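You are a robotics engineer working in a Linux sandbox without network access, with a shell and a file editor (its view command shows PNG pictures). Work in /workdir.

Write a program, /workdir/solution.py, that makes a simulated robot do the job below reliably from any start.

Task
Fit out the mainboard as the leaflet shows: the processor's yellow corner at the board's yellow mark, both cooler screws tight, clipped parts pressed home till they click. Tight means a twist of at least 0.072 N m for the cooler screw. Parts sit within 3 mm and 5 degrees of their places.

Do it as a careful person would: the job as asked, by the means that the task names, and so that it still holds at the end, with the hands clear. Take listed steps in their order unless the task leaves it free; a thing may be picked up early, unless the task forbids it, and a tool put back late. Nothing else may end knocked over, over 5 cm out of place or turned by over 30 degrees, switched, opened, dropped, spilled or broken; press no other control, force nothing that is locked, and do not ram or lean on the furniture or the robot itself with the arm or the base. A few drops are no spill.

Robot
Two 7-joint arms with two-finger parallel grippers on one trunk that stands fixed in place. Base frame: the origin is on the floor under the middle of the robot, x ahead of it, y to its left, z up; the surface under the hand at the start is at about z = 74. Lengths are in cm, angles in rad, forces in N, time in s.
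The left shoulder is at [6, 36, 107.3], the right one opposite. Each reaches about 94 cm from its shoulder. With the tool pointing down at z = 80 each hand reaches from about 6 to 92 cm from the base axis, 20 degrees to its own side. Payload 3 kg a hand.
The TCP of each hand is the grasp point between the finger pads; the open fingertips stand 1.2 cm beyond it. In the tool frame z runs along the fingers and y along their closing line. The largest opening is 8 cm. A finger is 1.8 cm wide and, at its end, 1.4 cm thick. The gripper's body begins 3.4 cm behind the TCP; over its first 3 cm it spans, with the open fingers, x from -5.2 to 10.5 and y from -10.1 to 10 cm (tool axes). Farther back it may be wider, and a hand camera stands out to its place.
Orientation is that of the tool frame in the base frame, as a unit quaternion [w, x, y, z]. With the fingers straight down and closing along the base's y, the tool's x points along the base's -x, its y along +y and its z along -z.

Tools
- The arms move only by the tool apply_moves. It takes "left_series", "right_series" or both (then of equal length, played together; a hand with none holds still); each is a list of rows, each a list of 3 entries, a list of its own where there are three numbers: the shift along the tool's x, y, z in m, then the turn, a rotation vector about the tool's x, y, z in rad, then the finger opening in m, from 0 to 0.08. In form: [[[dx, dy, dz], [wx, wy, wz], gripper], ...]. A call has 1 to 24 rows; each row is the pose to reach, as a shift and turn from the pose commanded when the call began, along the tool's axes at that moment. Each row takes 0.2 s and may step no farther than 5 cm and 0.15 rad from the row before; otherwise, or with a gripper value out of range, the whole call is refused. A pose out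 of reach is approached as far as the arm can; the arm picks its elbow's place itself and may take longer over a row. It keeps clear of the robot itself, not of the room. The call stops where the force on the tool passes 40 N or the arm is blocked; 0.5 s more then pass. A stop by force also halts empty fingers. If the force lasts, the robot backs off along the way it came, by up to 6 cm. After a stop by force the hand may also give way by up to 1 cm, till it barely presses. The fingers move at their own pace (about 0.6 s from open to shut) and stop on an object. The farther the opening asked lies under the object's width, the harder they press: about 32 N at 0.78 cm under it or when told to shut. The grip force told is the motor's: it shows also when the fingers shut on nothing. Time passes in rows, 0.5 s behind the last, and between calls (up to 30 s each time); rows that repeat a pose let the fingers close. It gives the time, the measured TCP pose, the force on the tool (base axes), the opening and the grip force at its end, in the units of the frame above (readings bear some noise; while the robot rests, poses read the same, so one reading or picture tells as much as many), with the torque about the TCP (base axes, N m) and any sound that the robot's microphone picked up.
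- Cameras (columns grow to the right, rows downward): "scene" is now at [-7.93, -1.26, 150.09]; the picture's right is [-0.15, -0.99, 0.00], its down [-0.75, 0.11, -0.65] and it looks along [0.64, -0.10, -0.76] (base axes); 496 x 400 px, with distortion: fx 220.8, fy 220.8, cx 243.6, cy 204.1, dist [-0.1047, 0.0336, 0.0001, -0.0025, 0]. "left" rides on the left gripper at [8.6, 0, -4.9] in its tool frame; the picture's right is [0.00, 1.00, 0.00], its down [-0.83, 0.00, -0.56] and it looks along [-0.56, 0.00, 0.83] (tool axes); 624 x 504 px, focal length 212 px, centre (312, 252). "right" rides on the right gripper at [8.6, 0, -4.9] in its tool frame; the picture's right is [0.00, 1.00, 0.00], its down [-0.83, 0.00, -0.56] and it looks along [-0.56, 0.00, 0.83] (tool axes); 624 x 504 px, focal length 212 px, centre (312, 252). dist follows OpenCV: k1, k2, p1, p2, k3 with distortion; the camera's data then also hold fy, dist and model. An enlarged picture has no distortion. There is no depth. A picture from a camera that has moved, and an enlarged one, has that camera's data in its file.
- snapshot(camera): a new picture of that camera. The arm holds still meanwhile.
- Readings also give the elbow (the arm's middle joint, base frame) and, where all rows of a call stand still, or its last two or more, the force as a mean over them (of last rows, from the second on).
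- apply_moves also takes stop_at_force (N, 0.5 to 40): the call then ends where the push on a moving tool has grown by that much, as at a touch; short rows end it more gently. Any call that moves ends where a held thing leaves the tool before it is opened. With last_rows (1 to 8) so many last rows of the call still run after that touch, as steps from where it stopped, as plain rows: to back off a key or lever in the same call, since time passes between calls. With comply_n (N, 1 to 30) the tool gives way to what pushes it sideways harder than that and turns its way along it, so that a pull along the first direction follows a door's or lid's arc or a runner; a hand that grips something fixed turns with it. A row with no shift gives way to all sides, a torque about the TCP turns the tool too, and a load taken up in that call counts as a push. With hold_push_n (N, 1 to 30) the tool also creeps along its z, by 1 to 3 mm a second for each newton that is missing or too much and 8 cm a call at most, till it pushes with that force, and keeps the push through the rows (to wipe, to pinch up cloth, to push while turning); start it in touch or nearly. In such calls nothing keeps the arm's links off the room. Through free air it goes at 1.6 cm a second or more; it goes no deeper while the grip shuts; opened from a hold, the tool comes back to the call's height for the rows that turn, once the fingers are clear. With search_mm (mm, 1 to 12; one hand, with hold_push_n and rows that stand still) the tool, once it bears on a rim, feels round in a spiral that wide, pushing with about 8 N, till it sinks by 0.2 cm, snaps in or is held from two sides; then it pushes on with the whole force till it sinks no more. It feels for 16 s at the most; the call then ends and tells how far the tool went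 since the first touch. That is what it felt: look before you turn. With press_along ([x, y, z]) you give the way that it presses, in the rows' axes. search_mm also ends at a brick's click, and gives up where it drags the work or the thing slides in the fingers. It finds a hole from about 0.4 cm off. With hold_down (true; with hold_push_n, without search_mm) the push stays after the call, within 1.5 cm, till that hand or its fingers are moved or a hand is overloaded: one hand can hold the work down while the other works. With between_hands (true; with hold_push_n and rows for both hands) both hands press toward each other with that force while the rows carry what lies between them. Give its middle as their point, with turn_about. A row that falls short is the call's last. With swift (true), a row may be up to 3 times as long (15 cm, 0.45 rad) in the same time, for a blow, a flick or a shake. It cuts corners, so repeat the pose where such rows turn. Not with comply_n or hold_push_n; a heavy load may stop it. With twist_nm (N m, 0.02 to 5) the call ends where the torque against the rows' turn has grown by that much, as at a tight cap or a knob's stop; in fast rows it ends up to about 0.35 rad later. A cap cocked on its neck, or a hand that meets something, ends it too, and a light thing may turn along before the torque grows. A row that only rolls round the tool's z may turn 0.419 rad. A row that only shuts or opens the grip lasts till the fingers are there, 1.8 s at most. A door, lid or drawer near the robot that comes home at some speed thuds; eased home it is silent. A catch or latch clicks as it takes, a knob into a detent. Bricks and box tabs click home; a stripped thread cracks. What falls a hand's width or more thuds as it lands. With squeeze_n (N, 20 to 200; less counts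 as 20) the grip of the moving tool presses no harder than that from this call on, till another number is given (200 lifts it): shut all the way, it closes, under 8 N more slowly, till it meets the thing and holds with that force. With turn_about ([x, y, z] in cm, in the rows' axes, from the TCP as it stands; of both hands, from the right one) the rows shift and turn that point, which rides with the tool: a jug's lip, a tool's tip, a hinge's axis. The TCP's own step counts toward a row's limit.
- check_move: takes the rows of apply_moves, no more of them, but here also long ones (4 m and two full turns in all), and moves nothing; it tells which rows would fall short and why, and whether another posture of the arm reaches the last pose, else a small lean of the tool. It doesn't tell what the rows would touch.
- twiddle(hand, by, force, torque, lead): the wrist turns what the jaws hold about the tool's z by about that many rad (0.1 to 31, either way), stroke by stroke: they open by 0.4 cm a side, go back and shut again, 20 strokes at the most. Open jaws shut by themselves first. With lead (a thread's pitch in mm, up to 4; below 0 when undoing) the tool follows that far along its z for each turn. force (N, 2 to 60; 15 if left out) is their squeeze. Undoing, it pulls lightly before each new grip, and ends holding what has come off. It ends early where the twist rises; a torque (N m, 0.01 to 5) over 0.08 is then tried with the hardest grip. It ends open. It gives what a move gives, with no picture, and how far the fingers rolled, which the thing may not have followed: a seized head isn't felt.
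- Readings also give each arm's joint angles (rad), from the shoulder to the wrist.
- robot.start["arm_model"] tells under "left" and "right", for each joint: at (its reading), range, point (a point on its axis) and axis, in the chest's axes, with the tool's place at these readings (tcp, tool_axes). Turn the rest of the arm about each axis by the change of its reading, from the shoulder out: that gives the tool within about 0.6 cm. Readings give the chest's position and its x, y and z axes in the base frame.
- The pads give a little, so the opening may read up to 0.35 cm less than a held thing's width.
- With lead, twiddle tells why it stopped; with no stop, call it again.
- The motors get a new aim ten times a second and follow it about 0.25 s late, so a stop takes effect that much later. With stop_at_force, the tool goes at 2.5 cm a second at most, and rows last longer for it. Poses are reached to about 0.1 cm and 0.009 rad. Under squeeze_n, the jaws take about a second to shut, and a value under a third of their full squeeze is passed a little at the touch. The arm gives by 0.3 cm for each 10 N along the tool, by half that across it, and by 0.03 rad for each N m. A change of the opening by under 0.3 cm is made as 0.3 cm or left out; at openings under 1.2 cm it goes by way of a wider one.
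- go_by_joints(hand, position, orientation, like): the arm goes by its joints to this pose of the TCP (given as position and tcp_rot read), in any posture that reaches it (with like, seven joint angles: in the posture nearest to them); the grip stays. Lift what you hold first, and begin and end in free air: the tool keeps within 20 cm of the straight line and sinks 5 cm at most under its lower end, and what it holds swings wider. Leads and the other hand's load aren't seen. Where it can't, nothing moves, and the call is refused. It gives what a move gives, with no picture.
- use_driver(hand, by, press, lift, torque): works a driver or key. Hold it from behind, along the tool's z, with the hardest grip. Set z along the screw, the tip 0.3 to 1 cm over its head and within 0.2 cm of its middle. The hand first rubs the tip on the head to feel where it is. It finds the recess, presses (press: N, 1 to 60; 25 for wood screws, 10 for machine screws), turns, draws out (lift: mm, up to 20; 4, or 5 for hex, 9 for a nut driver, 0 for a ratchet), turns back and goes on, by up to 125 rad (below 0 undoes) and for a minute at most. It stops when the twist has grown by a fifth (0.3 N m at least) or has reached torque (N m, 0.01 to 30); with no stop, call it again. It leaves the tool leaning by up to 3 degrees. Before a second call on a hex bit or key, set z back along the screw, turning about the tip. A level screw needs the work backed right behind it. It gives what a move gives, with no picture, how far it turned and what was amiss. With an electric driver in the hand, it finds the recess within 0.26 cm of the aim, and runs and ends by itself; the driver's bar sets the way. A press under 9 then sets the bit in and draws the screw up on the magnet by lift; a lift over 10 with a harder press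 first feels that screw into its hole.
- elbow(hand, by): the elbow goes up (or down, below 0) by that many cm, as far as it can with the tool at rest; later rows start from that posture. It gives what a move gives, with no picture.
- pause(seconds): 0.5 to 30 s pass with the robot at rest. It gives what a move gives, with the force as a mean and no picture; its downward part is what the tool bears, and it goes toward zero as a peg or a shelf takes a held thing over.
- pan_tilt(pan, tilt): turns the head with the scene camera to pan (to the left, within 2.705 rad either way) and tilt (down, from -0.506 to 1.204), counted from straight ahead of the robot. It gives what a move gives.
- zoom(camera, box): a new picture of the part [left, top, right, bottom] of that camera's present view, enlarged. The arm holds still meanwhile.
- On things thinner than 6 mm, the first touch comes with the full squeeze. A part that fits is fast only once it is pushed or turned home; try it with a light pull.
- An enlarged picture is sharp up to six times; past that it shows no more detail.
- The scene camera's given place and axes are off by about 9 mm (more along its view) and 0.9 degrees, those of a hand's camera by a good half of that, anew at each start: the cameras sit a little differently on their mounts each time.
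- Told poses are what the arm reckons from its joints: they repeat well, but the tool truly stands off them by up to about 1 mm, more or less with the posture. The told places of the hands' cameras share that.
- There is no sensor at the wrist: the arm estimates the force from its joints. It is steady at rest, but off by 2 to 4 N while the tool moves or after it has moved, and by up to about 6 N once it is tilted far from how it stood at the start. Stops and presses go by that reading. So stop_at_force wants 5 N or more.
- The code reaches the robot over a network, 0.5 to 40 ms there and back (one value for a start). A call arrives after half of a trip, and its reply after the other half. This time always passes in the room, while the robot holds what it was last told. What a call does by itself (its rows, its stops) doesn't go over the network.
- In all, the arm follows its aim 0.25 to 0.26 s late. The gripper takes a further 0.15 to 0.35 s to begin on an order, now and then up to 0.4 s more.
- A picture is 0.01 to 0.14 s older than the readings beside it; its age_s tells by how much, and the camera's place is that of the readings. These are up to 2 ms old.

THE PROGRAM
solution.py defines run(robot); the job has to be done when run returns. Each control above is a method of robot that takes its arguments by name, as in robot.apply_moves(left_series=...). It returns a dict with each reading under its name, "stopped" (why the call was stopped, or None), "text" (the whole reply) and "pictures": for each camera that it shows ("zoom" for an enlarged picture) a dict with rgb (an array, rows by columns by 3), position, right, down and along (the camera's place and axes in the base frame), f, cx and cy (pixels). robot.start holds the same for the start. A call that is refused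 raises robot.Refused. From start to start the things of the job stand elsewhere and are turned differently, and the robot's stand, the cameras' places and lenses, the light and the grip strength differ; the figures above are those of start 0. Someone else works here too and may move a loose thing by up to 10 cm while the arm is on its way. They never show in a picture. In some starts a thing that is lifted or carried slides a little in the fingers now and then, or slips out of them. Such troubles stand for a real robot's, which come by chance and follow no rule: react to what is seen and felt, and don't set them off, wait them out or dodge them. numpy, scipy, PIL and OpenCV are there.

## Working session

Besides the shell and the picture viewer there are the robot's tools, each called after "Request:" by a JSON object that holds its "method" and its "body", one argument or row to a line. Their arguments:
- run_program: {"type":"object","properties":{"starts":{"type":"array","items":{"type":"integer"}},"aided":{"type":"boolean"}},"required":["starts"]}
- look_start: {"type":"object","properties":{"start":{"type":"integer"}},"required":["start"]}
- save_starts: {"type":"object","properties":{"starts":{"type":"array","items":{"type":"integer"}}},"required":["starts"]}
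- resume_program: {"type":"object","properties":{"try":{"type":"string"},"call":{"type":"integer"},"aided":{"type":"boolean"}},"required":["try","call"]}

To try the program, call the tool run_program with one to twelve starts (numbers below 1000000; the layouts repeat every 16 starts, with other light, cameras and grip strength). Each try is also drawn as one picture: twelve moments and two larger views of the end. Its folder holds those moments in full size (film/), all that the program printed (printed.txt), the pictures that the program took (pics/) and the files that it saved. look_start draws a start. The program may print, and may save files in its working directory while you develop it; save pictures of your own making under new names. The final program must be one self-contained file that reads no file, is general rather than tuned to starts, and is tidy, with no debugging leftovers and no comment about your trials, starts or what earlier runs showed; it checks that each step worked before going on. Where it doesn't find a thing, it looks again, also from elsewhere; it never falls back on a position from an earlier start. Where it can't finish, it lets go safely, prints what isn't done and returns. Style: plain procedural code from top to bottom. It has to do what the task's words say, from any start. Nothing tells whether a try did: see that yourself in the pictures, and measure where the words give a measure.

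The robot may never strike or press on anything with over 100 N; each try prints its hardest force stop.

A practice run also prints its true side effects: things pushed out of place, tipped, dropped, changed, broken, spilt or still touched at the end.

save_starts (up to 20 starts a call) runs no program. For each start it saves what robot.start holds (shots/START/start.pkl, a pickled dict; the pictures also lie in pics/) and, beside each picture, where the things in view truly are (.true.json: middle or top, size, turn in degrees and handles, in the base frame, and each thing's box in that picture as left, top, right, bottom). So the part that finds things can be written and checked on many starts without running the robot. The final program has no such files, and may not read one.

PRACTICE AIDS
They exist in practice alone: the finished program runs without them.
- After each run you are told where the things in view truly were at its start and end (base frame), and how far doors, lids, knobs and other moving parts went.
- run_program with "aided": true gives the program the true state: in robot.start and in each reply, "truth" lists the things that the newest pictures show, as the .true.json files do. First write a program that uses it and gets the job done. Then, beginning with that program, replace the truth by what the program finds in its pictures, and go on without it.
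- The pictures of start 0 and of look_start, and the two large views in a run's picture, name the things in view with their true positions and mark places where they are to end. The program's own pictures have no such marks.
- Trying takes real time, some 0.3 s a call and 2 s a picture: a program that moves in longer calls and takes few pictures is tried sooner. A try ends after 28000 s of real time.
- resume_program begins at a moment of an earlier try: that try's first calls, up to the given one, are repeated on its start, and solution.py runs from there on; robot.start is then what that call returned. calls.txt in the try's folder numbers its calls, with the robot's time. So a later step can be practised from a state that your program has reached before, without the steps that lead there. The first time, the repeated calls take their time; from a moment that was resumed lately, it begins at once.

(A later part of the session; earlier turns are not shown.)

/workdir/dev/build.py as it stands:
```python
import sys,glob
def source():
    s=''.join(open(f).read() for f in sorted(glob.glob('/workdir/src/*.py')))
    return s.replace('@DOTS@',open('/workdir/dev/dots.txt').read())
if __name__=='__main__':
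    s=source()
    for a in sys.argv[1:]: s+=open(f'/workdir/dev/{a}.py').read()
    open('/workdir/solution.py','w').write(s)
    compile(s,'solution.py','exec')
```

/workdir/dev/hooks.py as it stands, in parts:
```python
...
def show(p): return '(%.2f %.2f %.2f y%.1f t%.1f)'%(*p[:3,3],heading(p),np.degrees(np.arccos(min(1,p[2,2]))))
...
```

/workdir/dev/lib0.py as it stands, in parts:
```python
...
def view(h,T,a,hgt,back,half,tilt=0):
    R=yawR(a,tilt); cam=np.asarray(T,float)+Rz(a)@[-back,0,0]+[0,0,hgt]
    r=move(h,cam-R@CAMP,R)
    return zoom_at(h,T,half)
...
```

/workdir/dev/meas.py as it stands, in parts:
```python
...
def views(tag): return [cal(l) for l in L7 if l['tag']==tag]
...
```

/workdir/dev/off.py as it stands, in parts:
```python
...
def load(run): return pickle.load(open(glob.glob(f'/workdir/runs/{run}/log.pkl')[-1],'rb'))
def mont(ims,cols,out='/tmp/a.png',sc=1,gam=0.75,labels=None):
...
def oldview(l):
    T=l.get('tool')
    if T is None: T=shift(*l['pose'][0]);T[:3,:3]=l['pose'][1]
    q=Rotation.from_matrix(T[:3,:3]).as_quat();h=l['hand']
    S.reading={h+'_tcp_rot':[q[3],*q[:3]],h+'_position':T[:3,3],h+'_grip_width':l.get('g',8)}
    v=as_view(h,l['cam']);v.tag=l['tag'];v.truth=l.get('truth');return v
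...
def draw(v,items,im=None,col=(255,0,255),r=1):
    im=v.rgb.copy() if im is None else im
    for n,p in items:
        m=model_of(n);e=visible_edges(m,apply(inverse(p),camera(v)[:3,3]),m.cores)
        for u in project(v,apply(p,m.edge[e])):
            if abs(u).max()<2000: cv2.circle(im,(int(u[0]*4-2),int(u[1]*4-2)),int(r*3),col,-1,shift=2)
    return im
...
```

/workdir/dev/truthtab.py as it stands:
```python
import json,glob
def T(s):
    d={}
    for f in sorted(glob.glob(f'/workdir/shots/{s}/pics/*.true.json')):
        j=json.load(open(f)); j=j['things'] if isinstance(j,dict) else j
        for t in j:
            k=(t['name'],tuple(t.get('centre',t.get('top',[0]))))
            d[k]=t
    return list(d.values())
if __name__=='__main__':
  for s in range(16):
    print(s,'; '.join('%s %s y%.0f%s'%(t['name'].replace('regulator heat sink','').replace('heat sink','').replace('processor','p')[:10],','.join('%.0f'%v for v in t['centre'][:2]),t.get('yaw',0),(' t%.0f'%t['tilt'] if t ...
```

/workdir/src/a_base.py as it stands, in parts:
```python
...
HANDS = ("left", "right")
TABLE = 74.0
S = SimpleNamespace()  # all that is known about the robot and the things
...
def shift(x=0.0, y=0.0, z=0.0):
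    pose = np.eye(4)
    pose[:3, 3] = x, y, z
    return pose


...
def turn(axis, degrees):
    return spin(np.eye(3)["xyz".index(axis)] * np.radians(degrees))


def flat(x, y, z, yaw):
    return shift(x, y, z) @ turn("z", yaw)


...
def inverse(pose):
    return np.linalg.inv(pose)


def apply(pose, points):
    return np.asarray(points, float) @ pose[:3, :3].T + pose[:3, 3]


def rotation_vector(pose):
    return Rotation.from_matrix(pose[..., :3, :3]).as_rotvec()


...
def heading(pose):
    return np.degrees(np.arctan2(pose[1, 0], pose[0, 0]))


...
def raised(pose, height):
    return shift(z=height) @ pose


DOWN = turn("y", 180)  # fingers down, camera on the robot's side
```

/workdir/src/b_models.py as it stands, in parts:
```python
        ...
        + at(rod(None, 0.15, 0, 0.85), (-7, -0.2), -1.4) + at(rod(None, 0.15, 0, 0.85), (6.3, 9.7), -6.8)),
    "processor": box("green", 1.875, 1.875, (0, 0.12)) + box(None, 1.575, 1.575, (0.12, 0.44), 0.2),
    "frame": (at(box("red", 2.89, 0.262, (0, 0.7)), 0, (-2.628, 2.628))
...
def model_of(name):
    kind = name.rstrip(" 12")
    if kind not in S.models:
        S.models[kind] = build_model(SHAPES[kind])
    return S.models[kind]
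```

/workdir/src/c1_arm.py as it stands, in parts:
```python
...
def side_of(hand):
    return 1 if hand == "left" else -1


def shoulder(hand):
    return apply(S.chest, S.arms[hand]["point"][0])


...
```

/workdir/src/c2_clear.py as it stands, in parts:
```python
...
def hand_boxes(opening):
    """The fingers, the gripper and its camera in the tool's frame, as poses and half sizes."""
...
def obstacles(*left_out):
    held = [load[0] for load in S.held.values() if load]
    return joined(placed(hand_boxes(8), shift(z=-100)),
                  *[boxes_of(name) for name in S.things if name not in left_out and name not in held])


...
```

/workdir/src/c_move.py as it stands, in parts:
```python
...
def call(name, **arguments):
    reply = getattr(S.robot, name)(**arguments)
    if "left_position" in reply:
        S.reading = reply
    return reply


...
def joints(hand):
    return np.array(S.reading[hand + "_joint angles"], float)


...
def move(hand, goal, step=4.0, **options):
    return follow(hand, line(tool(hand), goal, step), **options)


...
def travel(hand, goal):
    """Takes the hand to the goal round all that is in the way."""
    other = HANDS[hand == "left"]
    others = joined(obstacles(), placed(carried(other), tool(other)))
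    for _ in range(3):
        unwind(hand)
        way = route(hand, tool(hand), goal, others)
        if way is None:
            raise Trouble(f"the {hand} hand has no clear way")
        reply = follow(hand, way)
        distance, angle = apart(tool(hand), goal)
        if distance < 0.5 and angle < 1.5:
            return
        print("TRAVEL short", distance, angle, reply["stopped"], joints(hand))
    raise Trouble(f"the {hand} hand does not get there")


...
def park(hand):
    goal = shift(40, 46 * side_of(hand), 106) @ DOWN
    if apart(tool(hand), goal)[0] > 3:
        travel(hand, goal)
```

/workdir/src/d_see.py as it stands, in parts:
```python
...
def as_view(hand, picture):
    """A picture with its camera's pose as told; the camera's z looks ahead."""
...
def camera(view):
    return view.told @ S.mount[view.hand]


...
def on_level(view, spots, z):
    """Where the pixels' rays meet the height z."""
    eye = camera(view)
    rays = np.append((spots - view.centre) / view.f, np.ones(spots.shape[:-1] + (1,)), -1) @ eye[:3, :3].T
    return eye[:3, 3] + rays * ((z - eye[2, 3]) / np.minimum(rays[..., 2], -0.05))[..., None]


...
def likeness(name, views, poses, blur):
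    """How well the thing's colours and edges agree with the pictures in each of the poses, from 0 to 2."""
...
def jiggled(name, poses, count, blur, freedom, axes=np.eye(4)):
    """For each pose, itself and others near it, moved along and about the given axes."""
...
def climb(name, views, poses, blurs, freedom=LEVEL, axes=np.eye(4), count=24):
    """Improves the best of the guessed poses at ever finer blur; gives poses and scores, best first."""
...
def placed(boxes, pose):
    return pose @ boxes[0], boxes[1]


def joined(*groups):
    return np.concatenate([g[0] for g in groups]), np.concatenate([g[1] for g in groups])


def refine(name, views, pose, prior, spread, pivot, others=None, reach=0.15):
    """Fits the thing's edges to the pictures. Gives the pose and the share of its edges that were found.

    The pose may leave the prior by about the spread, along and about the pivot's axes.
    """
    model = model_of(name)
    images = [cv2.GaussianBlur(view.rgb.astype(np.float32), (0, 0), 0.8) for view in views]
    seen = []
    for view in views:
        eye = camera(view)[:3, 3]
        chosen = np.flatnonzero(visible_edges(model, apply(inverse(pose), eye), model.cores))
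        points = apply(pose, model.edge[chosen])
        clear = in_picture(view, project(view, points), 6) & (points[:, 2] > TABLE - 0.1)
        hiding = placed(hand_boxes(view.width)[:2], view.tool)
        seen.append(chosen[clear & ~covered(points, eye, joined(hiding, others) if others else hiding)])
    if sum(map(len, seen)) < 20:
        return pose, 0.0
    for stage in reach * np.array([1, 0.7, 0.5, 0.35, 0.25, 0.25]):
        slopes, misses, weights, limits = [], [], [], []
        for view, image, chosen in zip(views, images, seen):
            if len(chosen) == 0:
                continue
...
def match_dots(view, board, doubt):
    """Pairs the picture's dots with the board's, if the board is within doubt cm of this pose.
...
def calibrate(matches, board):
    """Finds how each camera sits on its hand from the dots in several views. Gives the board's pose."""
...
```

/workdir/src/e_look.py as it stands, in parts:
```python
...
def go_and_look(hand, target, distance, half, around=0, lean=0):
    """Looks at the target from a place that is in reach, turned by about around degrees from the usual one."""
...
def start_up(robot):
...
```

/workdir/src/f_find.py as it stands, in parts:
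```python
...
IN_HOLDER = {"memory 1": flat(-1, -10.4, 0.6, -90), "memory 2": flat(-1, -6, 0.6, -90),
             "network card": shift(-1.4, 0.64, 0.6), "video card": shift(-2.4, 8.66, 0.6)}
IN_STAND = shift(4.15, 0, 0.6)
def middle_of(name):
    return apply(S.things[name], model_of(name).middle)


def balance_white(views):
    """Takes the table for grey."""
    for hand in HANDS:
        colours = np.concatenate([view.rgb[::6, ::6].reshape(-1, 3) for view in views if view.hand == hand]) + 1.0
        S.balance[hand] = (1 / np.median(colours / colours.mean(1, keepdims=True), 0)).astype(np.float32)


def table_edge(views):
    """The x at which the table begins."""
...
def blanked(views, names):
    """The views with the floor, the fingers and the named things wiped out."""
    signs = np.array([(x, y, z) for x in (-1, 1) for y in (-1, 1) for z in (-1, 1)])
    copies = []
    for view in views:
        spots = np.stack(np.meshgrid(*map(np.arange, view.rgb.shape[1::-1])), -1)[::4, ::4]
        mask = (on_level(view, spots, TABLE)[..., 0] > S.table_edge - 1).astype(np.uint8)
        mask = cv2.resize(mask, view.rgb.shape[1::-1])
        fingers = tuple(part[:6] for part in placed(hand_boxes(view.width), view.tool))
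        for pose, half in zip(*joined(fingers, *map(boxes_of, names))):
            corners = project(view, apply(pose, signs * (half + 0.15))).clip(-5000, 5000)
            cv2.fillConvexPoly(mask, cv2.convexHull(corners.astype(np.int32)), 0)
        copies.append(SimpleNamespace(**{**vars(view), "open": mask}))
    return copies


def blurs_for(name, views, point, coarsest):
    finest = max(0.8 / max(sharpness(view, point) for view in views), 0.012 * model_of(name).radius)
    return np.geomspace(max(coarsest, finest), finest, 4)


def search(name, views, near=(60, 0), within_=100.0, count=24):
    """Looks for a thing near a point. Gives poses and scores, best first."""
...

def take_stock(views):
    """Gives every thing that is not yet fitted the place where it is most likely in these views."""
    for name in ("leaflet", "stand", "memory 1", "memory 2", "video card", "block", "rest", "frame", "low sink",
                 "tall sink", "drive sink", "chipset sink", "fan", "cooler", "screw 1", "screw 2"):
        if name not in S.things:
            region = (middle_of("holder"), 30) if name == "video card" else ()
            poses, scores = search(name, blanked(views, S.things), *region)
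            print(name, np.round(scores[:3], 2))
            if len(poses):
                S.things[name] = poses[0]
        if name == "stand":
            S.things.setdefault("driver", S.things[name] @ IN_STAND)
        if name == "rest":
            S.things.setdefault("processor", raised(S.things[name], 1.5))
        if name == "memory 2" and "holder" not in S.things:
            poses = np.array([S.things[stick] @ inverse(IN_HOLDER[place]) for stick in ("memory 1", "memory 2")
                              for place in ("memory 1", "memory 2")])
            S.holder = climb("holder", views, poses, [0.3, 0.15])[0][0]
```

View /tmp/a.png

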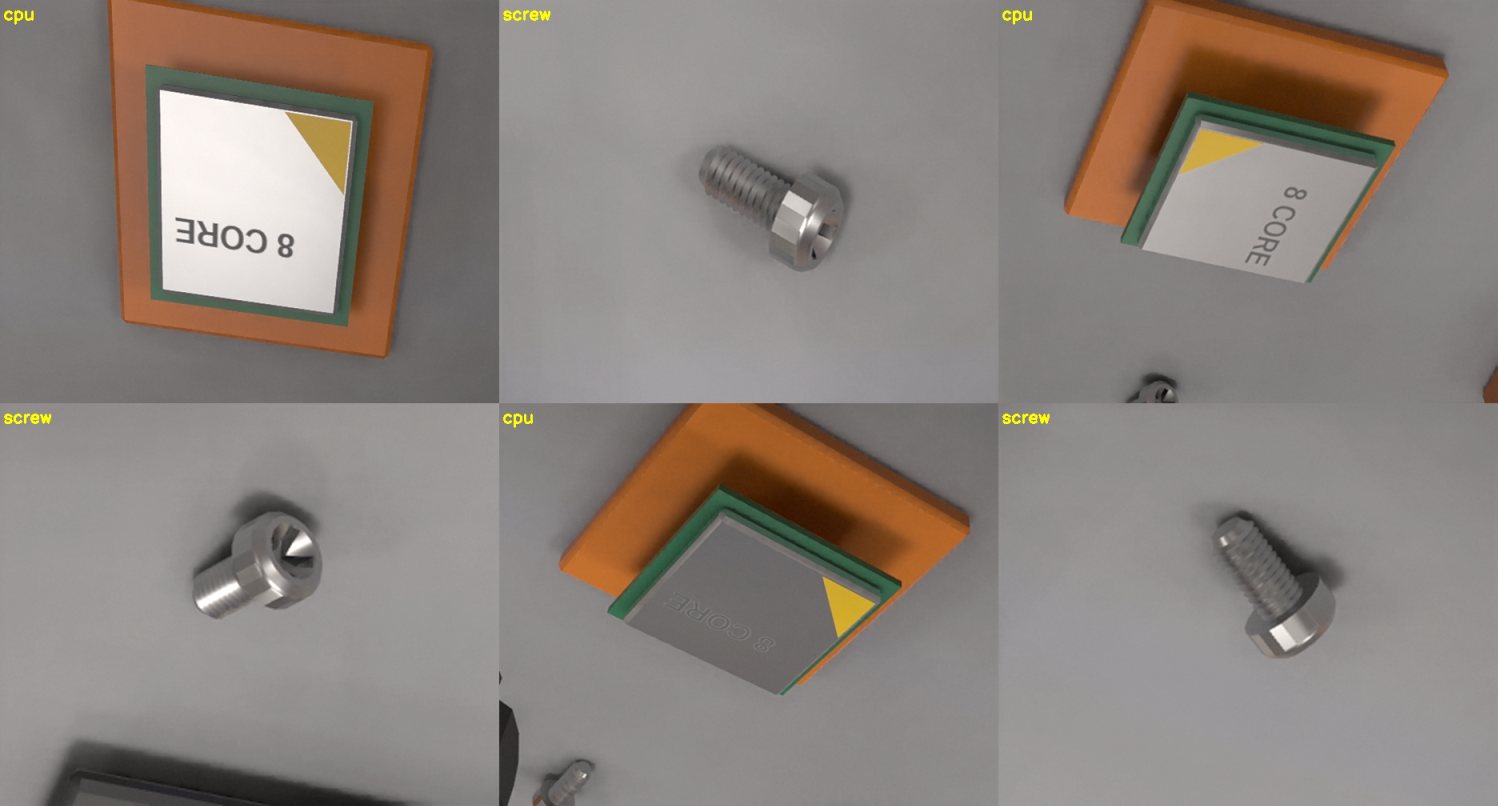

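```bash
cd /workdir && sed -i 's/box(None, 1.575, 1.575, (0.12, 0.44), 0.2)/box(None, 1.575, 1.575, (0.12, 0.44))/' src/b_models.py && cat >> src/f_find.py <<'EOF'


def fit(name, views, pose, doubt, freedom=LEVEL):
    """Fits a thing that is within about doubt cm of the pose to close views. Gives its pose and its match."""
    model = model_of(name)
    blurs = blurs_for(name, views, apply(pose, model.middle), doubt)
    pose = climb(name, views, jiggled(name, pose[None], 300, doubt, freedom)[0], blurs, freedom, count=8)[0][0]
    spread = np.where(freedom, np.repeat([0.5, 0.5 / model.radius], 3), [0.02, 0.02, 0.04, 0.002, 0.002, 0.002])
    others = obstacles(name, "holder") if S.things else None
    return refine(name, views, pose, pose, spread, shift(*apply(pose, model.middle)), others, 3 * blurs[-1])
EOF
cat > dev/t6.py <<'EOF'
exec(open('/workdir/dev/t4.py').read().split("if __name__")[0])
L=load('007_start0');V=[oldview(l) for l in L];S.things={};S.held={};S.table_edge=30
b=flat(58.6,-14.3,75.6,172);M=[]
import json
from truthtab import T as TT
T=TT(0);b=flat(58.6,-14.3,75.6,[t for t in T if t['name']=='bare mainboard'][0]['yaw'])
for v in V:
    if v.tag=='board':
        m=match_dots(v,b,1.5)
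        if m: M.append((v,*m[1:]))
print(len(M),[m[0].hand for m in M]);b=calibrate(M,b);print(show(b));balance_white(V)
N=dict(cpu='processor',frame='frame',cooler='cooler',tall='tall sink',low='low sink',chip='chipset sink',drive='drive sink',fan='fan',block='block',screw='screw',net='network card',mem='memory',video='video card')
ims=[]
for tag,name in N.items():
    for v in [v for v in V if v.tag==tag]:
        t=time.time();P,sc=search(name,[v]);p,sh=fit(name,[v],P[0],0.2,FREE if tag=='video' else LEVEL)
        print(tag,'%.2f'%sc[0],show(P[0]),'->',show(p),'%.2f'%sh,'%.1fs'%(time.time()-t));ims.append(draw(v,[(name,p)],r=1.5))
mont(ims,8,sc=.38)
EOF
python3 dev/t6.py
```

```text
7 ['left', 'left', 'left', 'left', 'right', 'right', 'right']
(58.60 -14.32 75.60 y172.7 t0.0)
cpu 1.07 (48.99 10.01 75.50 y-98.3 t0.0) -> (48.99 10.00 75.50 y-98.2 t0.0) 0.00 0.5s
cpu 1.47 (48.97 10.02 75.50 y171.3 t0.0) -> (48.98 10.01 75.50 y171.4 t0.0) 0.00 0.4s
cpu 1.36 (49.05 9.95 75.50 y-98.3 t0.0) -> (49.05 9.95 75.50 y-98.2 t0.0) 0.00 0.4s
frame 1.64 (48.74 25.17 74.00 y-35.8 t0.0) -> (48.76 25.16 74.00 y-35.6 t0.0) 0.00 0.5s
frame 1.63 (48.70 25.11 74.00 y-125.6 t0.0) -> (48.71 25.11 74.00 y-125.6 t0.0) 0.00 0.4s
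frame 1.50 (48.75 25.05 74.00 y-125.9 t0.0) -> (48.76 25.06 74.00 y-125.7 t0.0) 0.00 0.4s
cooler 1.39 (77.26 13.76 74.00 y-39.3 t0.0) -> (77.24 13.78 74.00 y-39.0 t0.0) 0.00 1.0s
cooler 1.44 (77.26 13.74 74.00 y141.0 t0.0) -> (77.26 13.75 74.00 y140.8 t0.0) 0.00 0.4s
cooler 1.35 (77.38 13.69 74.00 y-38.9 t0.0) -> (77.34 13.68 74.00 y-38.2 t0.0) 0.00 0.4s
tall 1.54 (58.89 24.41 74.00 y-87.0 t0.0) -> (58.88 24.40 74.00 y-87.0 t0.0) 0.00 0.6s
tall 1.61 (58.84 24.36 74.00 y-87.4 t0.0) -> (58.86 24.35 74.00 y-87.3 t0.0) 0.00 0.4s
tall 1.51 (58.94 24.27 74.00 y92.7 t0.0) -> (58.94 24.27 74.00 y92.8 t0.0) 0.00 0.4s
low 1.49 (58.58 15.95 74.00 y133.3 t0.0) -> (58.59 15.95 74.00 y133.4 t0.0) 0.00 0.8s
low 1.60 (58.53 15.99 74.00 y133.2 t0.0) -> (58.53 15.98 74.00 y133.0 t0.0) 0.00 0.4s
low 1.46 (58.59 15.86 74.00 y133.3 t0.0) -> (58.58 15.86 74.00 y133.2 t0.0) 0.00 0.4s
chip 1.57 (49.98 34.45 74.00 y110.6 t0.0) -> (49.99 34.45 74.00 y110.6 t0.0) 0.00 0.6s
chip 1.62 (49.92 34.43 74.00 y-69.6 t0.0) -> (49.93 34.45 74.00 y-69.6 t0.0) 0.00 0.4s
chip 1.46 (50.01 34.35 74.00 y-69.4 t0.0) -> (50.00 34.35 74.00 y-69.5 t0.0) 0.00 0.4s
drive 1.41 (65.11 15.98 74.00 y77.4 t0.0) -> (65.11 15.98 74.00 y77.3 t0.0) 0.00 0.8s
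drive 1.30 (65.12 15.96 74.00 y77.2 t0.0) -> (65.09 15.95 74.00 y77.7 t0.0) 0.00 0.4s
drive 1.20 (65.17 15.87 74.00 y77.7 t0.0) -> (65.17 15.87 74.00 y77.4 t0.0) 0.00 0.4s
fan 1.35 (72.96 31.41 74.00 y-5.5 t0.0) -> (72.97 31.41 74.00 y-5.3 t0.0) 0.00 0.5s
fan 1.12 (72.92 31.43 74.00 y-95.4 t0.0) -> (72.91 31.41 74.00 y-95.7 t0.0) 0.00 0.4s
fan 1.06 (73.00 31.30 74.00 y-5.4 t0.0) -> (73.01 31.28 74.00 y-5.3 t0.0) 0.00 0.4s
block 1.65 (60.28 4.50 74.00 y-0.5 t0.0) -> (60.28 4.51 74.00 y-0.3 t0.0) 0.00 0.5s
block 1.53 (60.24 4.48 74.00 y-0.4 t0.0) -> (60.23 4.47 74.00 y-0.4 t0.0) 0.00 0.4s
block 1.56 (60.31 4.44 74.00 y-0.3 t0.0) -> (60.34 4.44 74.00 y-0.5 t0.0) 0.00 0.4s
screw 0.86 (48.25 0.90 74.17 y59.0 t75.0) -> (48.26 0.90 74.17 y59.3 t75.0) 0.00 0.5s
screw 1.04 (48.25 0.82 74.17 y62.2 t75.0) -> (48.25 0.82 74.17 y61.6 t75.0) 0.00 0.4s
screw 0.91 (48.39 0.80 74.17 y62.4 t75.0) -> (48.38 0.81 74.17 y61.7 t75.0) 0.00 0.4s
net 1.29 (59.49 -42.03 74.60 y-81.9 t0.0) -> (59.47 -41.95 74.60 y-81.5 t0.0) 0.00 0.5s
net 1.17 (59.46 -42.08 74.60 y-81.6 t0.0) -> (59.47 -42.09 74.60 y-81.5 t0.0) 0.00 0.5s
net 1.00 (59.55 -41.50 74.60 y-81.0 t0.0) -> (59.57 -42.03 74.60 y-81.4 t0.0) 0.00 0.5s
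mem 1.21 (48.65 -43.97 74.60 y-171.7 t0.0) -> (48.64 -44.04 74.60 y-171.9 t0.0) 0.00 0.6s
mem 1.31 (53.08 -43.52 74.60 y-172.1 t0.0) -> (53.08 -43.52 74.60 y-172.2 t0.0) 0.00 0.4s
mem 1.42 (48.73 -44.01 74.60 y-171.8 t0.0) -> (48.72 -43.95 74.60 y-171.4 t0.0) 0.00 0.4s
video 1.43 (63.65 -48.43 76.30 y-23.1 t90.0) -> (63.69 -48.51 76.78 y-22.5 t89.8) 0.00 0.6s
video 1.42 (63.84 -48.77 76.30 y-23.1 t90.0) -> (63.76 -48.71 76.83 y-22.6 t94.7) 0.00 0.5s
video 1.42 (63.87 -48.46 76.30 y-24.0 t90.0) -> (63.78 -48.45 76.74 y-21.6 t94.5) 0.00 0.5s
```

View /tmp/a.png

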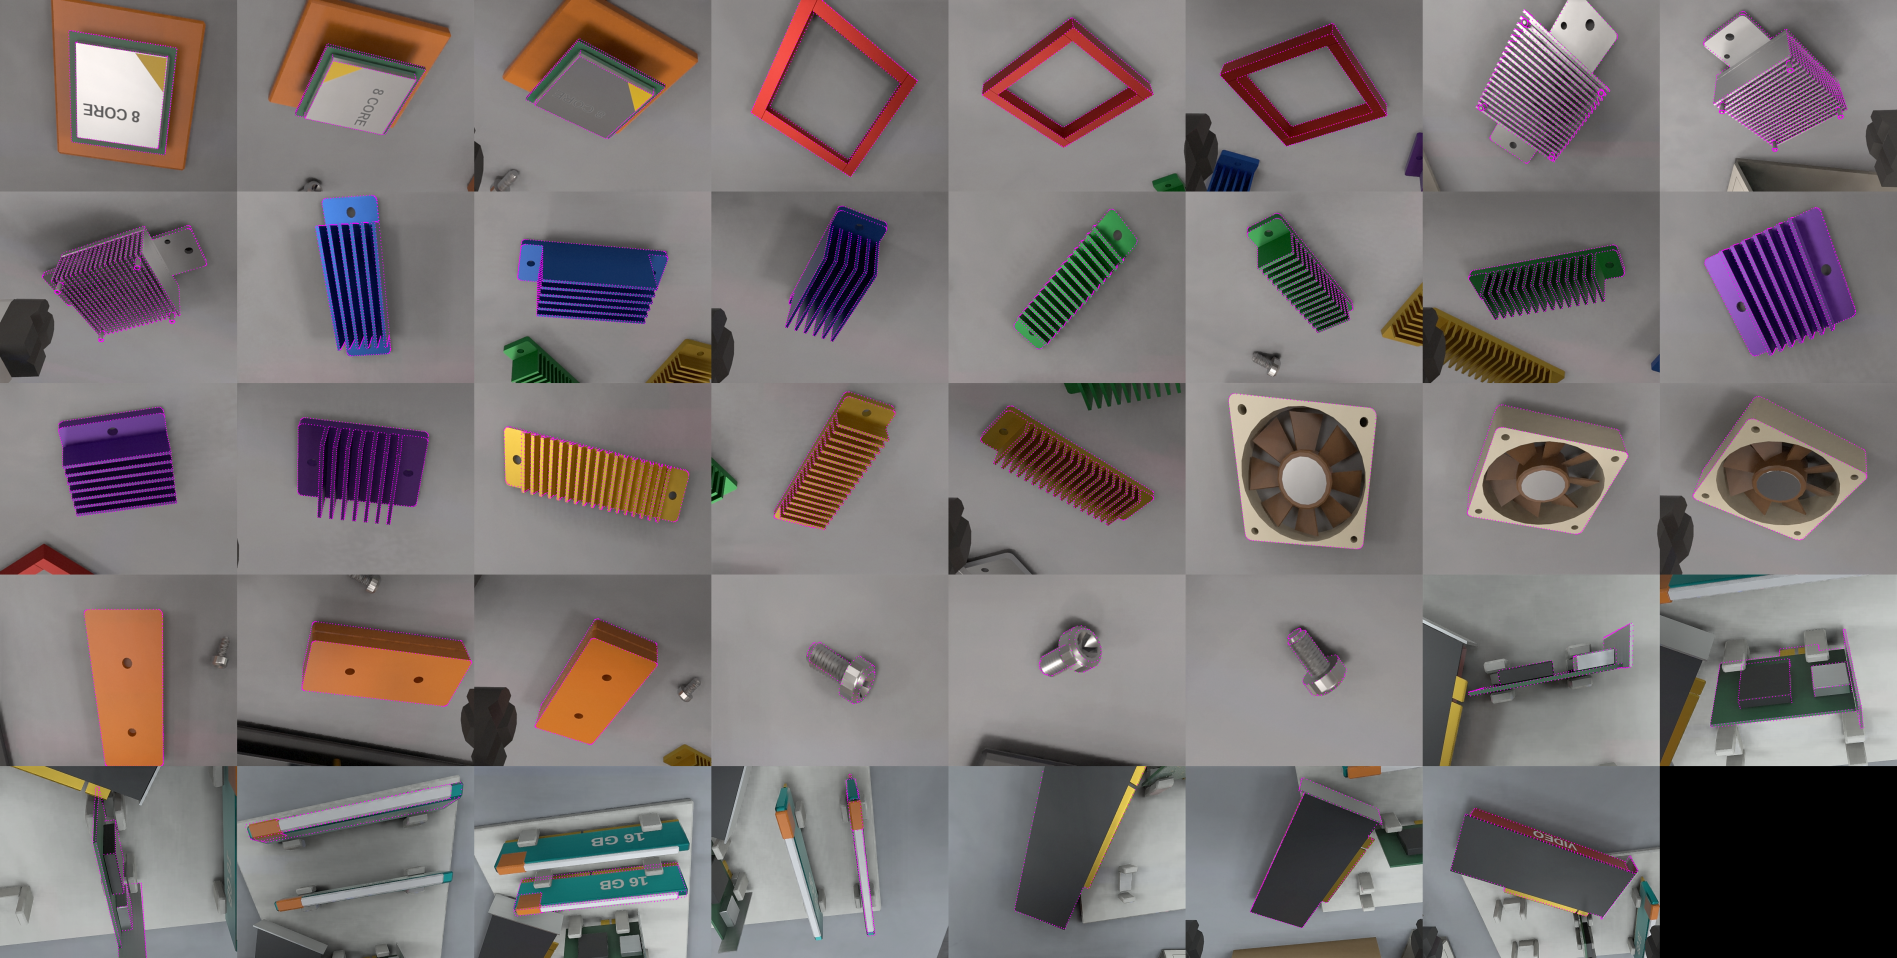

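```bash
cd /workdir && python3 - <<'EOF'
s=open('/workdir/src/d_see.py').read()
s=s.replace("hiding = placed(hand_boxes(view.width)[:2], view.tool)","hiding = fingers_in(view)")
s=s.replace('''def refine(name''','''def fingers_in(view):
    poses, halves = hand_boxes(view.width)
    return view.tool @ poses[:6], halves[:6]


def refine(name''')
open('/workdir/src/d_see.py','w').write(s)
s=open('/workdir/src/f_find.py').read()
s=s.replace("        fingers = tuple(part[:6] for part in placed(hand_boxes(view.width), view.tool))\n","").replace("joined(fingers, *map","joined(fingers_in(view), *map")
open('/workdir/src/f_find.py','w').write(s)
EOF
python3 dev/t6.py | cut -d'>' -f2 | paste - - -
```

```text
7 ['left', 'left', 'left', 'left', 'right', 'right', 'right']	(58.60 -14.32 75.60 y172.7 t0.0)	 (49.00 10.02 75.51 y-98.3 t0.0) 1.00 0.5s
 (48.98 10.02 75.50 y171.7 t0.0) 0.97 0.4s	 (49.04 9.95 75.51 y-98.4 t0.0) 0.95 0.4s	 (48.76 25.17 73.98 y-35.8 t0.0) 0.98 0.5s
 (48.72 25.10 74.00 y-125.8 t0.0) 0.99 0.4s	 (48.78 25.07 73.98 y-125.8 t0.0) 0.94 0.4s	 (77.23 13.77 74.00 y-38.8 t0.0) 0.90 1.0s
 (77.28 13.69 74.02 y141.1 t0.0) 0.92 0.4s	 (77.32 13.66 74.00 y-38.8 t0.0) 0.92 0.4s	 (58.90 24.41 74.01 y-87.2 t0.0) 0.98 0.6s
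 (58.86 24.36 74.01 y-87.2 t0.0) 0.97 0.4s	 (58.95 24.28 74.00 y92.7 t0.0) 0.99 0.4s	 (58.61 15.97 74.01 y133.1 t0.0) 0.99 0.7s
 (58.54 15.97 74.00 y133.1 t0.0) 0.98 0.4s	 (58.60 15.88 74.00 y133.2 t0.0) 0.97 0.4s	 (49.99 34.46 74.00 y110.5 t0.0) 0.98 0.6s
 (49.94 34.43 73.99 y-69.6 t0.0) 1.00 0.4s	 (50.02 34.36 74.00 y-69.5 t0.0) 0.96 0.4s	 (65.13 15.98 74.00 y77.5 t0.0) 0.95 0.8s
 (65.11 15.96 74.00 y77.5 t0.0) 0.98 0.4s	 (65.19 15.88 74.00 y77.5 t0.0) 0.97 0.4s	 (72.97 31.43 74.02 y-5.4 t0.0) 1.00 0.5s
 (72.92 31.42 74.02 y-95.4 t0.0) 1.00 0.4s	 (72.98 31.29 74.02 y-5.4 t0.0) 1.00 0.4s	 (60.28 4.52 74.02 y-0.4 t0.0) 1.00 0.5s
 (60.23 4.49 74.00 y-0.5 t0.0) 0.86 0.4s	 (60.31 4.45 74.01 y-0.4 t0.0) 0.97 0.4s	 (48.27 0.89 74.17 y60.1 t75.0) 0.83 0.5s
 (48.25 0.83 74.17 y62.1 t75.0) 0.89 0.4s	 (48.38 0.81 74.17 y61.5 t75.0) 0.85 0.4s	 (59.47 -41.95 74.59 y-81.7 t0.0) 0.74 0.5s
 (59.46 -42.10 74.59 y-81.7 t0.0) 0.76 0.5s	 (59.56 -42.05 74.60 y-81.7 t0.0) 0.73 0.4s	 (48.65 -43.99 74.60 y-171.7 t0.0) 0.60 0.5s
 (53.12 -43.48 74.60 y-171.9 t0.0) 0.63 0.4s	 (48.72 -43.97 74.60 y-171.7 t0.0) 0.86 0.5s	 (63.69 -48.51 76.68 y-22.5 t91.5) 0.96 0.6s
 (63.67 -48.69 77.01 y-22.4 t94.4) 0.90 0.5s	 (63.76 -48.58 76.91 y-23.0 t95.0) 0.75 0.5s	
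```

```bash
cd /workdir && python3 - <<'EOF'
s=open('/workdir/src/f_find.py').read()
i=s.index('def take_stock');j=s.index('def fit(')
new='''def known(*left_out):
    return [name for name in S.things if name not in left_out and name not in [h[0] for h in S.held.values() if h]]


def find_holder(views):
    """Finds the card holder by the memory sticks in it, and takes the cards to stand in their places."""
    sticks = search("memory", blanked(views, known()), count=64)[0]
    poses = np.concatenate([sticks @ inverse(IN_HOLDER[name]) for name in ("memory 1", "memory 2")])
    scores = likeness("holder", views, poses, 0.3)
    for name in ("memory 1", "memory 2"):
        scores += likeness(name, views, poses @ IN_HOLDER[name], 0.3)
    S.things["holder"] = climb("holder", views, poses[[scores.argmax()]], [0.2, 0.1])[0][0]
    for name in ("memory 1", "memory 2", "network card"):
        S.things[name] = S.things["holder"] @ IN_HOLDER[name]


def specks(views):
    """The places of small things that lie on the bare table, the clearest first."""
    found = []
    for view in blanked(views, known()):
        grey = np.log(cv2.GaussianBlur(view.rgb.astype(np.float32).mean(2), (0, 0), 0.8) + 8)
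        rough = np.abs(grey - cv2.GaussianBlur(grey, (0, 0), 3)).clip(0, 0.15)
        speck = (cv2.GaussianBlur(rough, (0, 0), 4) - 1.7 * cv2.GaussianBlur(rough * view.open, (0, 0), 12))
        speck *= cv2.erode(view.open, np.ones((9, 9)), borderValue=0)
        v, u = np.nonzero((speck == cv2.dilate(speck, np.ones((15, 15)))) & (speck > 0.004))
        found += zip(speck[v, u], on_level(view, np.column_stack([u, v]), TABLE + 0.4))
    places = []
    for _, place in sorted(found, key=lambda pair: -pair[0]):
        if all(np.linalg.norm(place - other) > 1.5 for other in places):
            places.append(place)
    return places


def take_stock(views):
    """Gives each thing the place where it most likely is."""
    for name in ("stand", "holder", "leaflet", "video card", "block", "rest", "frame", "low sink", "tall sink",
                 "drive sink", "chipset sink", "fan", "cooler"):
        if name == "holder":
            find_holder(views)
            continue
        region = {"video card": lambda: (middle_of("holder"), 28),
                  "leaflet": lambda: (middle_of("board") + [35, 0, 0], 28)}.get(name, tuple)()
        poses, scores = search(name, blanked(views, known(name, "holder" if name == "video card" else "")), *region)
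        print(name, np.round(scores[:3], 2), show(poses[0]))  #dbg
        if len(poses):
            S.things[name] = poses[0]
        if name == "stand":
            S.things["driver"] = S.things[name] @ IN_STAND
    S.things["processor"] = raised(S.things["rest"], 1.5)


def survey():
    """Pictures of the whole table from high up."""
    views = []
    for hand, y, xs in (("right", -40, (32, 50, 66)), ("left", 36, (32, 50, 66)), ("left", 0, (66, 50, 32))):
        for x in xs:
            move(hand, shift(x + 8.6, y, 108) @ turn("y", -15 if x > 60 else 0) @ DOWN)
            views.append(as_view(hand, call("zoom", camera=hand, box=[156, 30, 468, 282])["pictures"]["zoom"]))
            keep("survey", views[-1])  #dbg
    return views


def find_board_and_mounts(board):
    """Looks at the board from several sides with each camera."""
    matches = []
    for hand in HANDS[::-1]:
        park(other_hand(hand))
        for around, lean in ((0, 0), (-60, 20), (-120, 0), (-30, -25)):
            view = go_and_look(hand, board[:3, 3], 20, 8, around * side_of(hand), lean)
            match = match_dots(view, board, 1.5)
            print(hand, around, lean, match and (show(match[0]), len(match[1])), joints(hand))  #dbg
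            keep("board", view)  #dbg
            if match:
                matches.append((view, *match[1:]))
    return calibrate(matches, board)


def prepare():
    views = survey()
    balance_white(views)
    S.table_edge = table_edge(views)
    S.things["board"] = search("board", blanked(views, []))[0][0]
    take_stock(views)
    S.things = {"board": find_board_and_mounts(S.things["board"])}
    take_stock(views)
    S.survey = views


'''
s=s[:i]+new+s[j:]
open('/workdir/src/f_find.py','w').write(s)
s=open('/workdir/src/c1_arm.py').read()
s=s.replace('def shoulder(hand)','def other_hand(hand):\n    return HANDS[hand == "left"]\n\n\ndef shoulder(hand)')
open('/workdir/src/c1_arm.py','w').write(s)
s=open('/workdir/src/c_move.py').read()
s=s.replace('other = HANDS[hand == "left"]','other = other_hand(hand)').replace('reply["stopped"], joints(hand))\n','reply["stopped"], joints(hand))  #dbg\n')
s=s.replace('''    if "left_position" in reply:''','''    S.calls += 1  #dbg
    if "left_position" in reply:''')
open('/workdir/src/c_move.py','w').write(s)
EOF
cat > dev/hooks.py <<'EOF'

# ---- dev hooks
import pickle as _pk, time as _tm, os as _os, glob as _gl
np.set_printoptions(precision=3, suppress=True, linewidth=170)
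LOG = []
S.calls = 0
def dump(name='log.pkl'): _pk.dump(LOG, open(name, 'wb'))
def truth(name, r=None):
    T = (r or S.robot.start)['truth']; T = T['things'] if isinstance(T, dict) else T
    return [t for t in T if t['name'].startswith(name)]
def show(p): return '(%.2f %.2f %.2f y%.1f t%.1f)'%(*p[:3,3],heading(p),np.degrees(np.arccos(max(-1,min(1,p[2,2])))))
def six(p): return '[%.2f %.2f %.2f | %.1f %.1f %.1f]'%(*p[:3,3],*np.degrees(rotation_vector(p)))
def _plain(v): return SimpleNamespace(**{**vars(v),'maps':[]})
def keep(tag,v,**kw):
    LOG.append(dict(tag=tag,view=_plain(v),mount=dict(S.mount),balance=dict(S.balance),things=dict(S.things),held=dict(S.held),call=S.calls,table_edge=getattr(S,'table_edge',30),**kw));return v
def brief(r):
    return '|'.join(l for l in r['text'].split('\n') if not any(k in l for k in ('_tcp_rot','joint angles','elbow:','chest','head pan')) and not l.startswith(getattr(S,'skip','zzz')))
def _key(r): return '%.2f_%.2f_%.2f'%(r['time_s'],r['left_position'][0],r['right_position'][0])
def checkpoint(tag):
    d={k:v for k,v in vars(S).items() if k not in ('robot','models','reading')}
    if 'survey' in d: d['survey']=[_plain(v) for v in d['survey']]
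    _pk.dump((tag,S.reading['time_s'],S.reading['left_position'],S.reading['right_position'],d),open('state_%s_%d.pkl'%(tag.replace(' ','_'),S.calls),'wb'));print('CHECKPOINT',tag,S.calls,S.reading['time_s'])
def restore(robot,path):
    tag,t,l,r,d=_pk.load(open(_gl.glob('/workdir/runs/'+path)[0],'rb'))
    vars(S).update(d);S.robot=robot;S.reading=robot.start;S.models={}
    print('RESTORED',tag,t,robot.start['time_s'],l,robot.start['left_position'])
EOF
cat > dev/e4.py <<'EOF'
def run(robot):
    t=_tm.time();print(_os.getcwd())
    try:
        start_up(robot);prepare()
        for n,p in S.things.items(): print(n,show(p))
        print([p.round(1) for p in specks(S.survey)[:8]],_tm.time()-t)
        checkpoint('prepared')
    finally: dump()
EOF
python3 dev/build.py hooks e4
```

```text
(no output)
```

Request:
{"method": "run_program", "body": {
  "starts": [5,0]
}}

```text
start 5: the program ran to its end; ended at 77 s after 41 calls; force stops 0; side effects: none; picture: runs/013_start5/film.png
truly, at the start (base frame, cm): bare mainboard middle [55.7, -10.1, 76.1], turned 4.0 degrees; processor middle [44.9, 7.0, 75.7], turned -81.0 degrees; socket frame middle [45.0, 21.2, 74.4], turned -138.0 degrees; processor cooler middle [73.7, 11.1, 75.8], turned -107.0 degrees; tall regulator heat sink middle [54.3, 20.3, 75.1], turned -86.0 degrees; low regulator heat sink middle [76.9, -4.8, 74.7], turned 18.0 degrees; chipset heat sink middle [56.4, 39.6, 74.6], turned -96.0 degrees; drive heat sink middle [72.6, 33.7, 74.5], turned 76.0 degrees; cooler screw middle [53.9, 6.5, 75.5], turned -71.0 degrees; cooler screw middle [56.3, 16.2, 74.4], turned 82.0 degrees; cooler fan middle [56.7, 30.2, 74.7], turned -37.0 degrees; memory stick middle [47.8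, -34.6, 76.3], turned 165.0 degrees; memory stick middle [52.1, -35.7, 76.3], turned 165.0 degrees; video card middle [61.1, -42.9, 77.0], turned 76.0 degrees; network card middle [57.7, -37.7, 77.6], turned -105.0 degrees; cross screwdriver middle [80.4, -42.6, 84.1], turned -85.0 degrees
truly, at the end (base frame, cm): bare mainboard middle [55.7, -10.1, 76.1], turned 4.0 degrees; processor middle [44.9, 7.0, 75.7], turned -81.0 degrees; socket frame middle [45.0, 21.2, 74.4], turned -138.0 degrees; processor cooler middle [73.7, 11.1, 75.8], turned -107.0 degrees; tall regulator heat sink middle [54.3, 20.3, 75.1], turned -86.0 degrees; low regulator heat sink middle [76.9, -4.8, 74.7], turned 18.0 degrees; chipset heat sink middle [56.4, 39.6, 74.6], turned -96.0 degrees; drive heat sink middle [72.6, 33.7, 74.5], turned 76.0 degrees; cooler screw middle [53.9, 6.5, 75.5], turned -71.0 degrees; cooler screw middle [56.3, 16.2, 74.4], turned 82.0 degrees; cooler fan middle [56.7, 30.2, 74.7], turned -37.0 degrees; memory stick middle [47.8, -34.6, 76.3], turned 165.0 degrees; memory stick middle [52.1, -35.7, 76.3], turned 165.0 degrees; video card middle [61.1, -42.9, 77.0], turned 76.0 degrees; network card middle [57.7, -37.7, 77.6], turned -105.0 degrees; card holder middle [57.6, -38.2, 75.4], turned -105.0 degrees
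t0.6)', 109) [ 0.312  0.349  0.171  2.082 -0.082  0.716  0.058]
right -60 20 ('(54.97 -9.81 75.32 y4.0 t0.6)', 111) [-0.154  0.271  0.552  2.314  0.389  0.485 -1.491]
right -120 0 ('(55.24 -10.54 75.35 y3.8 t0.6)', 120) [ 0.005  0.293  0.515  2.222 -0.232  0.674 -1.892]
right -30 -25 ('(55.10 -9.64 75.32 y3.5 t0.5)', 118) [ 0.457  0.744  0.182  1.447 -0.288  1.386 -0.271]
left 0 0 ('(55.56 -9.79 76.52 y3.8 t0.2)', 111) [ 0.564  0.67   0.225  1.564 -0.175  0.93   0.098]
left -60 20 ('(55.99 -9.40 76.31 y3.8 t0.2)', 116) [ 0.091  0.607  0.623  1.89  -0.023  0.599 -1.178]
left -120 0 ('(56.14 -10.02 76.52 y3.8 t0.2)', 123) [ 0.36   0.618  0.482  1.73  -0.358  0.885 -1.845]
left -30 -25 ('(55.84 -10.14 76.62 y3.7 t0.2)', 124) [ 0.923  1.065  0.002  0.885 -0.305  1.517 -0.719]
stand [1.26 1.25 0.92] (80.74 -46.87 74.00 y-85.1 t0.0)
leaflet [1.27 0.99 0.92] (83.13 -10.36 74.40 y1.3 t30.0)
video card [1.29 1.15 1.13] (57.62 -43.75 75.86 y74.6 t50.0)
block [1.48 1.46] (55.70 6.94 74.00 y-160.3 t0.0)
rest [1.04 1.04 1.02] (44.99 6.72 74.00 y8.2 t0.0)
frame [1.53 1.53 1.53] (45.09 21.02 74.00 y-137.4 t0.0)
low sink [1.24 1.21 1.09] (77.05 -4.88 74.00 y-161.8 t0.0)
tall sink [1.39 1.39] (54.35 20.14 74.00 y-85.6 t0.0)
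drive sink [1.12 1.1  0.98] (72.67 33.62 74.00 y-103.5 t0.0)
chipset sink [1.31 1.25] (56.52 39.43 74.00 y85.0 t0.0)
fan [1.17 1.14 1.11] (56.76 30.08 74.00 y-37.3 t0.0)
cooler [1.22 1.19] (73.75 11.05 74.00 y-107.1 t0.0)
board (55.71 -10.02 75.59 y3.9 t0.1)
stand (80.74 -46.87 74.00 y-85.1 t0.0)
driver (81.09 -51.01 74.60 y-85.1 t0.0)
holder (57.56 -38.30 74.00 y-104.6 t0.0)
memory 1 (47.75 -34.72 74.60 y165.4 t0.0)
memory 2 (52.01 -35.82 74.60 y165.4 t0.0)
network card (58.53 -37.11 74.60 y-104.6 t0.0)
leaflet (83.13 -10.36 74.40 y1.3 t30.0)
video card (57.62 -43.75 75.86 y74.6 t50.0)
block (55.70 6.94 74.00 y-160.3 t0.0)
rest (44.99 6.72 74.00 y8.2 t0.0)
frame (45.09 21.02 74.00 y-137.4 t0.0)
low sink (77.05 -4.88 74.00 y-161.8 t0.0)
tall sink (54.35 20.14 74.00 y-85.6 t0.0)
drive sink (72.67 33.62 74.00 y-103.5 t0.0)
chipset sink (56.52 39.43 74.00 y85.0 t0.0)
fan (56.76 30.08 74.00 y-37.3 t0.0)
cooler (73.75 11.05 74.00 y-107.1 t0.0)
processor (44.99 6.72 75.50 y8.2 t0.0)
[array([ 56.5, -47.9,  74.4]), array([56.3, 15.8, 74.4]), array([113.4,  20.9,  74.4]), array([113.5, -25.3,  74.4]), array([103. , -27.6,  74.4]), array([47. , 20.5, 74.4]), array([113.8, -70.4,  74.4]), array([113.1, -73.8,  74.4])] 76.32415747642517
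CHECKPOINT prepared 41 77.1

start 0: the program ran to its end; ended at 73 s after 41 calls; force stops 0; side effects: none; picture: runs/013_start0/film.png
truly, at the start (base frame, cm): bare mainboard middle [58.6, -14.3, 76.1], turned 173.0 degrees; processor middle [49.0, 10.0, 75.7], turned -98.0 degrees; socket frame middle [48.8, 25.1, 74.4], turned 145.0 degrees; processor cooler middle [77.3, 13.7, 75.8], turned 142.0 degrees; tall regulator heat sink middle [58.9, 24.4, 75.1], turned 93.0 degrees; low regulator heat sink middle [58.6, 15.9, 74.7], turned 134.0 degrees; chipset heat sink middle [50.0, 34.4, 74.6], turned -69.0 degrees; drive heat sink middle [65.2, 15.9, 74.5], turned -102.0 degrees; cooler screw middle [58.1, 9.4, 74.4], turned 166.0 degrees; cooler screw middle [48.7, 1.4, 74.4], turned -116.0 degrees; cooler fan middle [73.0, 31.4, 74.7], turned 85.0 degrees; memory stick middle [48.7, -44.0, 76.3], turned -171.0 degrees; memory stick middle [53.1, -43.4, 76.3], turned -171.0 degrees; video card middle [64.0, -52.2, 75.6], turned -22.0 degrees; network card middle [59.1, -43.0, 77.6], turned -81.0 degrees; processor rest middle [49.0, 10.0, 74.7], turned -98.0 degrees
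truly, at the end (base frame, cm): bare mainboard middle [58.6, -14.3, 76.1], turned 173.0 degrees; processor middle [49.0, 10.0, 75.7], turned -98.0 degrees; socket frame middle [48.8, 25.1, 74.4], turned 145.0 degrees; processor cooler middle [77.3, 13.7, 75.8], turned 142.0 degrees; tall regulator heat sink middle [58.9, 24.4, 75.1], turned 93.0 degrees; low regulator heat sink middle [58.6, 15.9, 74.7], turned 134.0 degrees; chipset heat sink middle [50.0, 34.4, 74.6], turned -69.0 degrees; drive heat sink middle [65.2, 15.9, 74.5], turned -102.0 degrees; cooler screw middle [48.7, 1.4, 74.4], turned -116.0 degrees; cooler fan middle [73.0, 31.4, 74.7], turned 85.0 degrees; memory stick middle [48.7, -44.0, 76.3], turned -171.0 degrees; memory stick middle [53.1, -43.4, 76.3], turned -171.0 degrees; video card middle [64.0, -52.2, 75.6], turned -22.0 degrees; network card middle [59.1, -43.0, 77.6], turned -81.0 degrees; screw block middle [60.3, 4.5, 74.7], turned 0.0 degrees; leaflet middle [85.6, -17.8, 87.3], turned -90.0 degrees
 0.37   0.098  2.046 -0.054  0.724  0.04 ]
right -60 20 ('(58.47 -14.75 76.08 y173.2 t0.3)', 125) [-0.171  0.278  0.483  2.285  0.412  0.499 -1.504]
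right -120 0 ('(58.72 -14.48 76.20 y173.3 t0.2)', 113) [-0.017  0.309  0.45   2.189 -0.209  0.686 -1.911]
right -30 -25 ('(58.59 -14.24 76.20 y173.4 t0.1)', 108) [ 0.412  0.764  0.129  1.405 -0.257  1.393 -0.295]
left 0 0 ('(58.68 -14.38 75.17 y173.1 t0.4)', 132) [ 0.637  0.843  0.182  1.26  -0.155  1.052  0.079]
left -60 20 ('(58.57 -14.56 75.23 y173.0 t0.3)', 116) [ 0.19   0.735  0.579  1.656 -0.086  0.703 -1.14 ]
left -120 0 ('(58.55 -14.33 75.14 y173.1 t0.3)', 112) [ 0.408  0.771  0.494  1.475 -0.394  0.998 -1.859]
left -30 -25 ('(58.64 -14.38 75.13 y173.1 t0.3)', 126) [ 0.761  0.824  0.03   1.279 -0.031  1.04  -0.492]
stand [1.37 1.23 0.8 ] (82.87 -52.12 74.00 y-81.4 t0.0)
leaflet [1.28 1.08 0.95] (76.04 -17.88 74.40 y0.2 t30.0)
video card [1.39 1.23 1.22] (63.69 -48.67 76.30 y-21.9 t90.0)
block [1.52 1.51] (60.36 4.43 74.00 y180.0 t0.0)
rest [1.05 1.04 1.03] (49.05 9.92 74.00 y-7.6 t0.0)
frame [1.53 1.53 1.52] (48.80 25.10 74.00 y-35.2 t0.0)
low sink [1.14 1.12 1.04] (58.65 15.93 74.00 y-45.7 t0.0)
tall sink [1.33 1.29] (58.92 24.35 74.00 y-86.5 t0.0)
drive sink [1.   0.98 0.77] (65.14 15.92 74.00 y-101.6 t0.0)
chipset sink [1.35 1.34] (50.09 34.38 74.00 y111.3 t0.0)
fan [1.13 1.12 1.11] (73.03 31.38 74.00 y175.6 t0.0)
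cooler [0.86 0.85 0.54] (77.31 13.70 74.00 y-38.8 t0.0)
board (58.59 -14.32 75.59 y173.1 t0.0)
stand (82.87 -52.12 74.00 y-81.4 t0.0)
driver (83.49 -56.23 74.60 y-81.4 t0.0)
holder (59.13 -43.43 74.00 y-81.3 t0.0)
memory 1 (48.70 -44.02 74.60 y-171.3 t0.0)
memory 2 (53.05 -43.35 74.60 y-171.3 t0.0)
network card (59.55 -41.95 74.60 y-81.3 t0.0)
leaflet (76.04 -17.88 74.40 y0.2 t30.0)
video card (63.69 -48.67 76.30 y-21.9 t90.0)
block (60.36 4.43 74.00 y180.0 t0.0)
rest (49.05 9.92 74.00 y-7.6 t0.0)
frame (48.80 25.10 74.00 y-35.2 t0.0)
low sink (58.65 15.93 74.00 y-45.7 t0.0)
tall sink (58.92 24.35 74.00 y-86.5 t0.0)
drive sink (65.14 15.92 74.00 y-101.6 t0.0)
chipset sink (50.09 34.38 74.00 y111.3 t0.0)
fan (73.03 31.38 74.00 y175.6 t0.0)
cooler (77.31 13.70 74.00 y-38.8 t0.0)
processor (49.05 9.92 75.50 y-7.6 t0.0)
[array([113.3, -38.5,  74.4]), array([48.6,  1.5, 74.4]), array([58.4,  9.3, 74.4]), array([113.3, -71.7,  74.4]), array([113.5,   8.2,  74.4]), array([ 87.5, -39.1,  74.4]), array([ 94.5, -39. ,  74.4]), array([75.6, 34.7, 74.4])] 74.02056527137756
CHECKPOINT prepared 41 72.7
```

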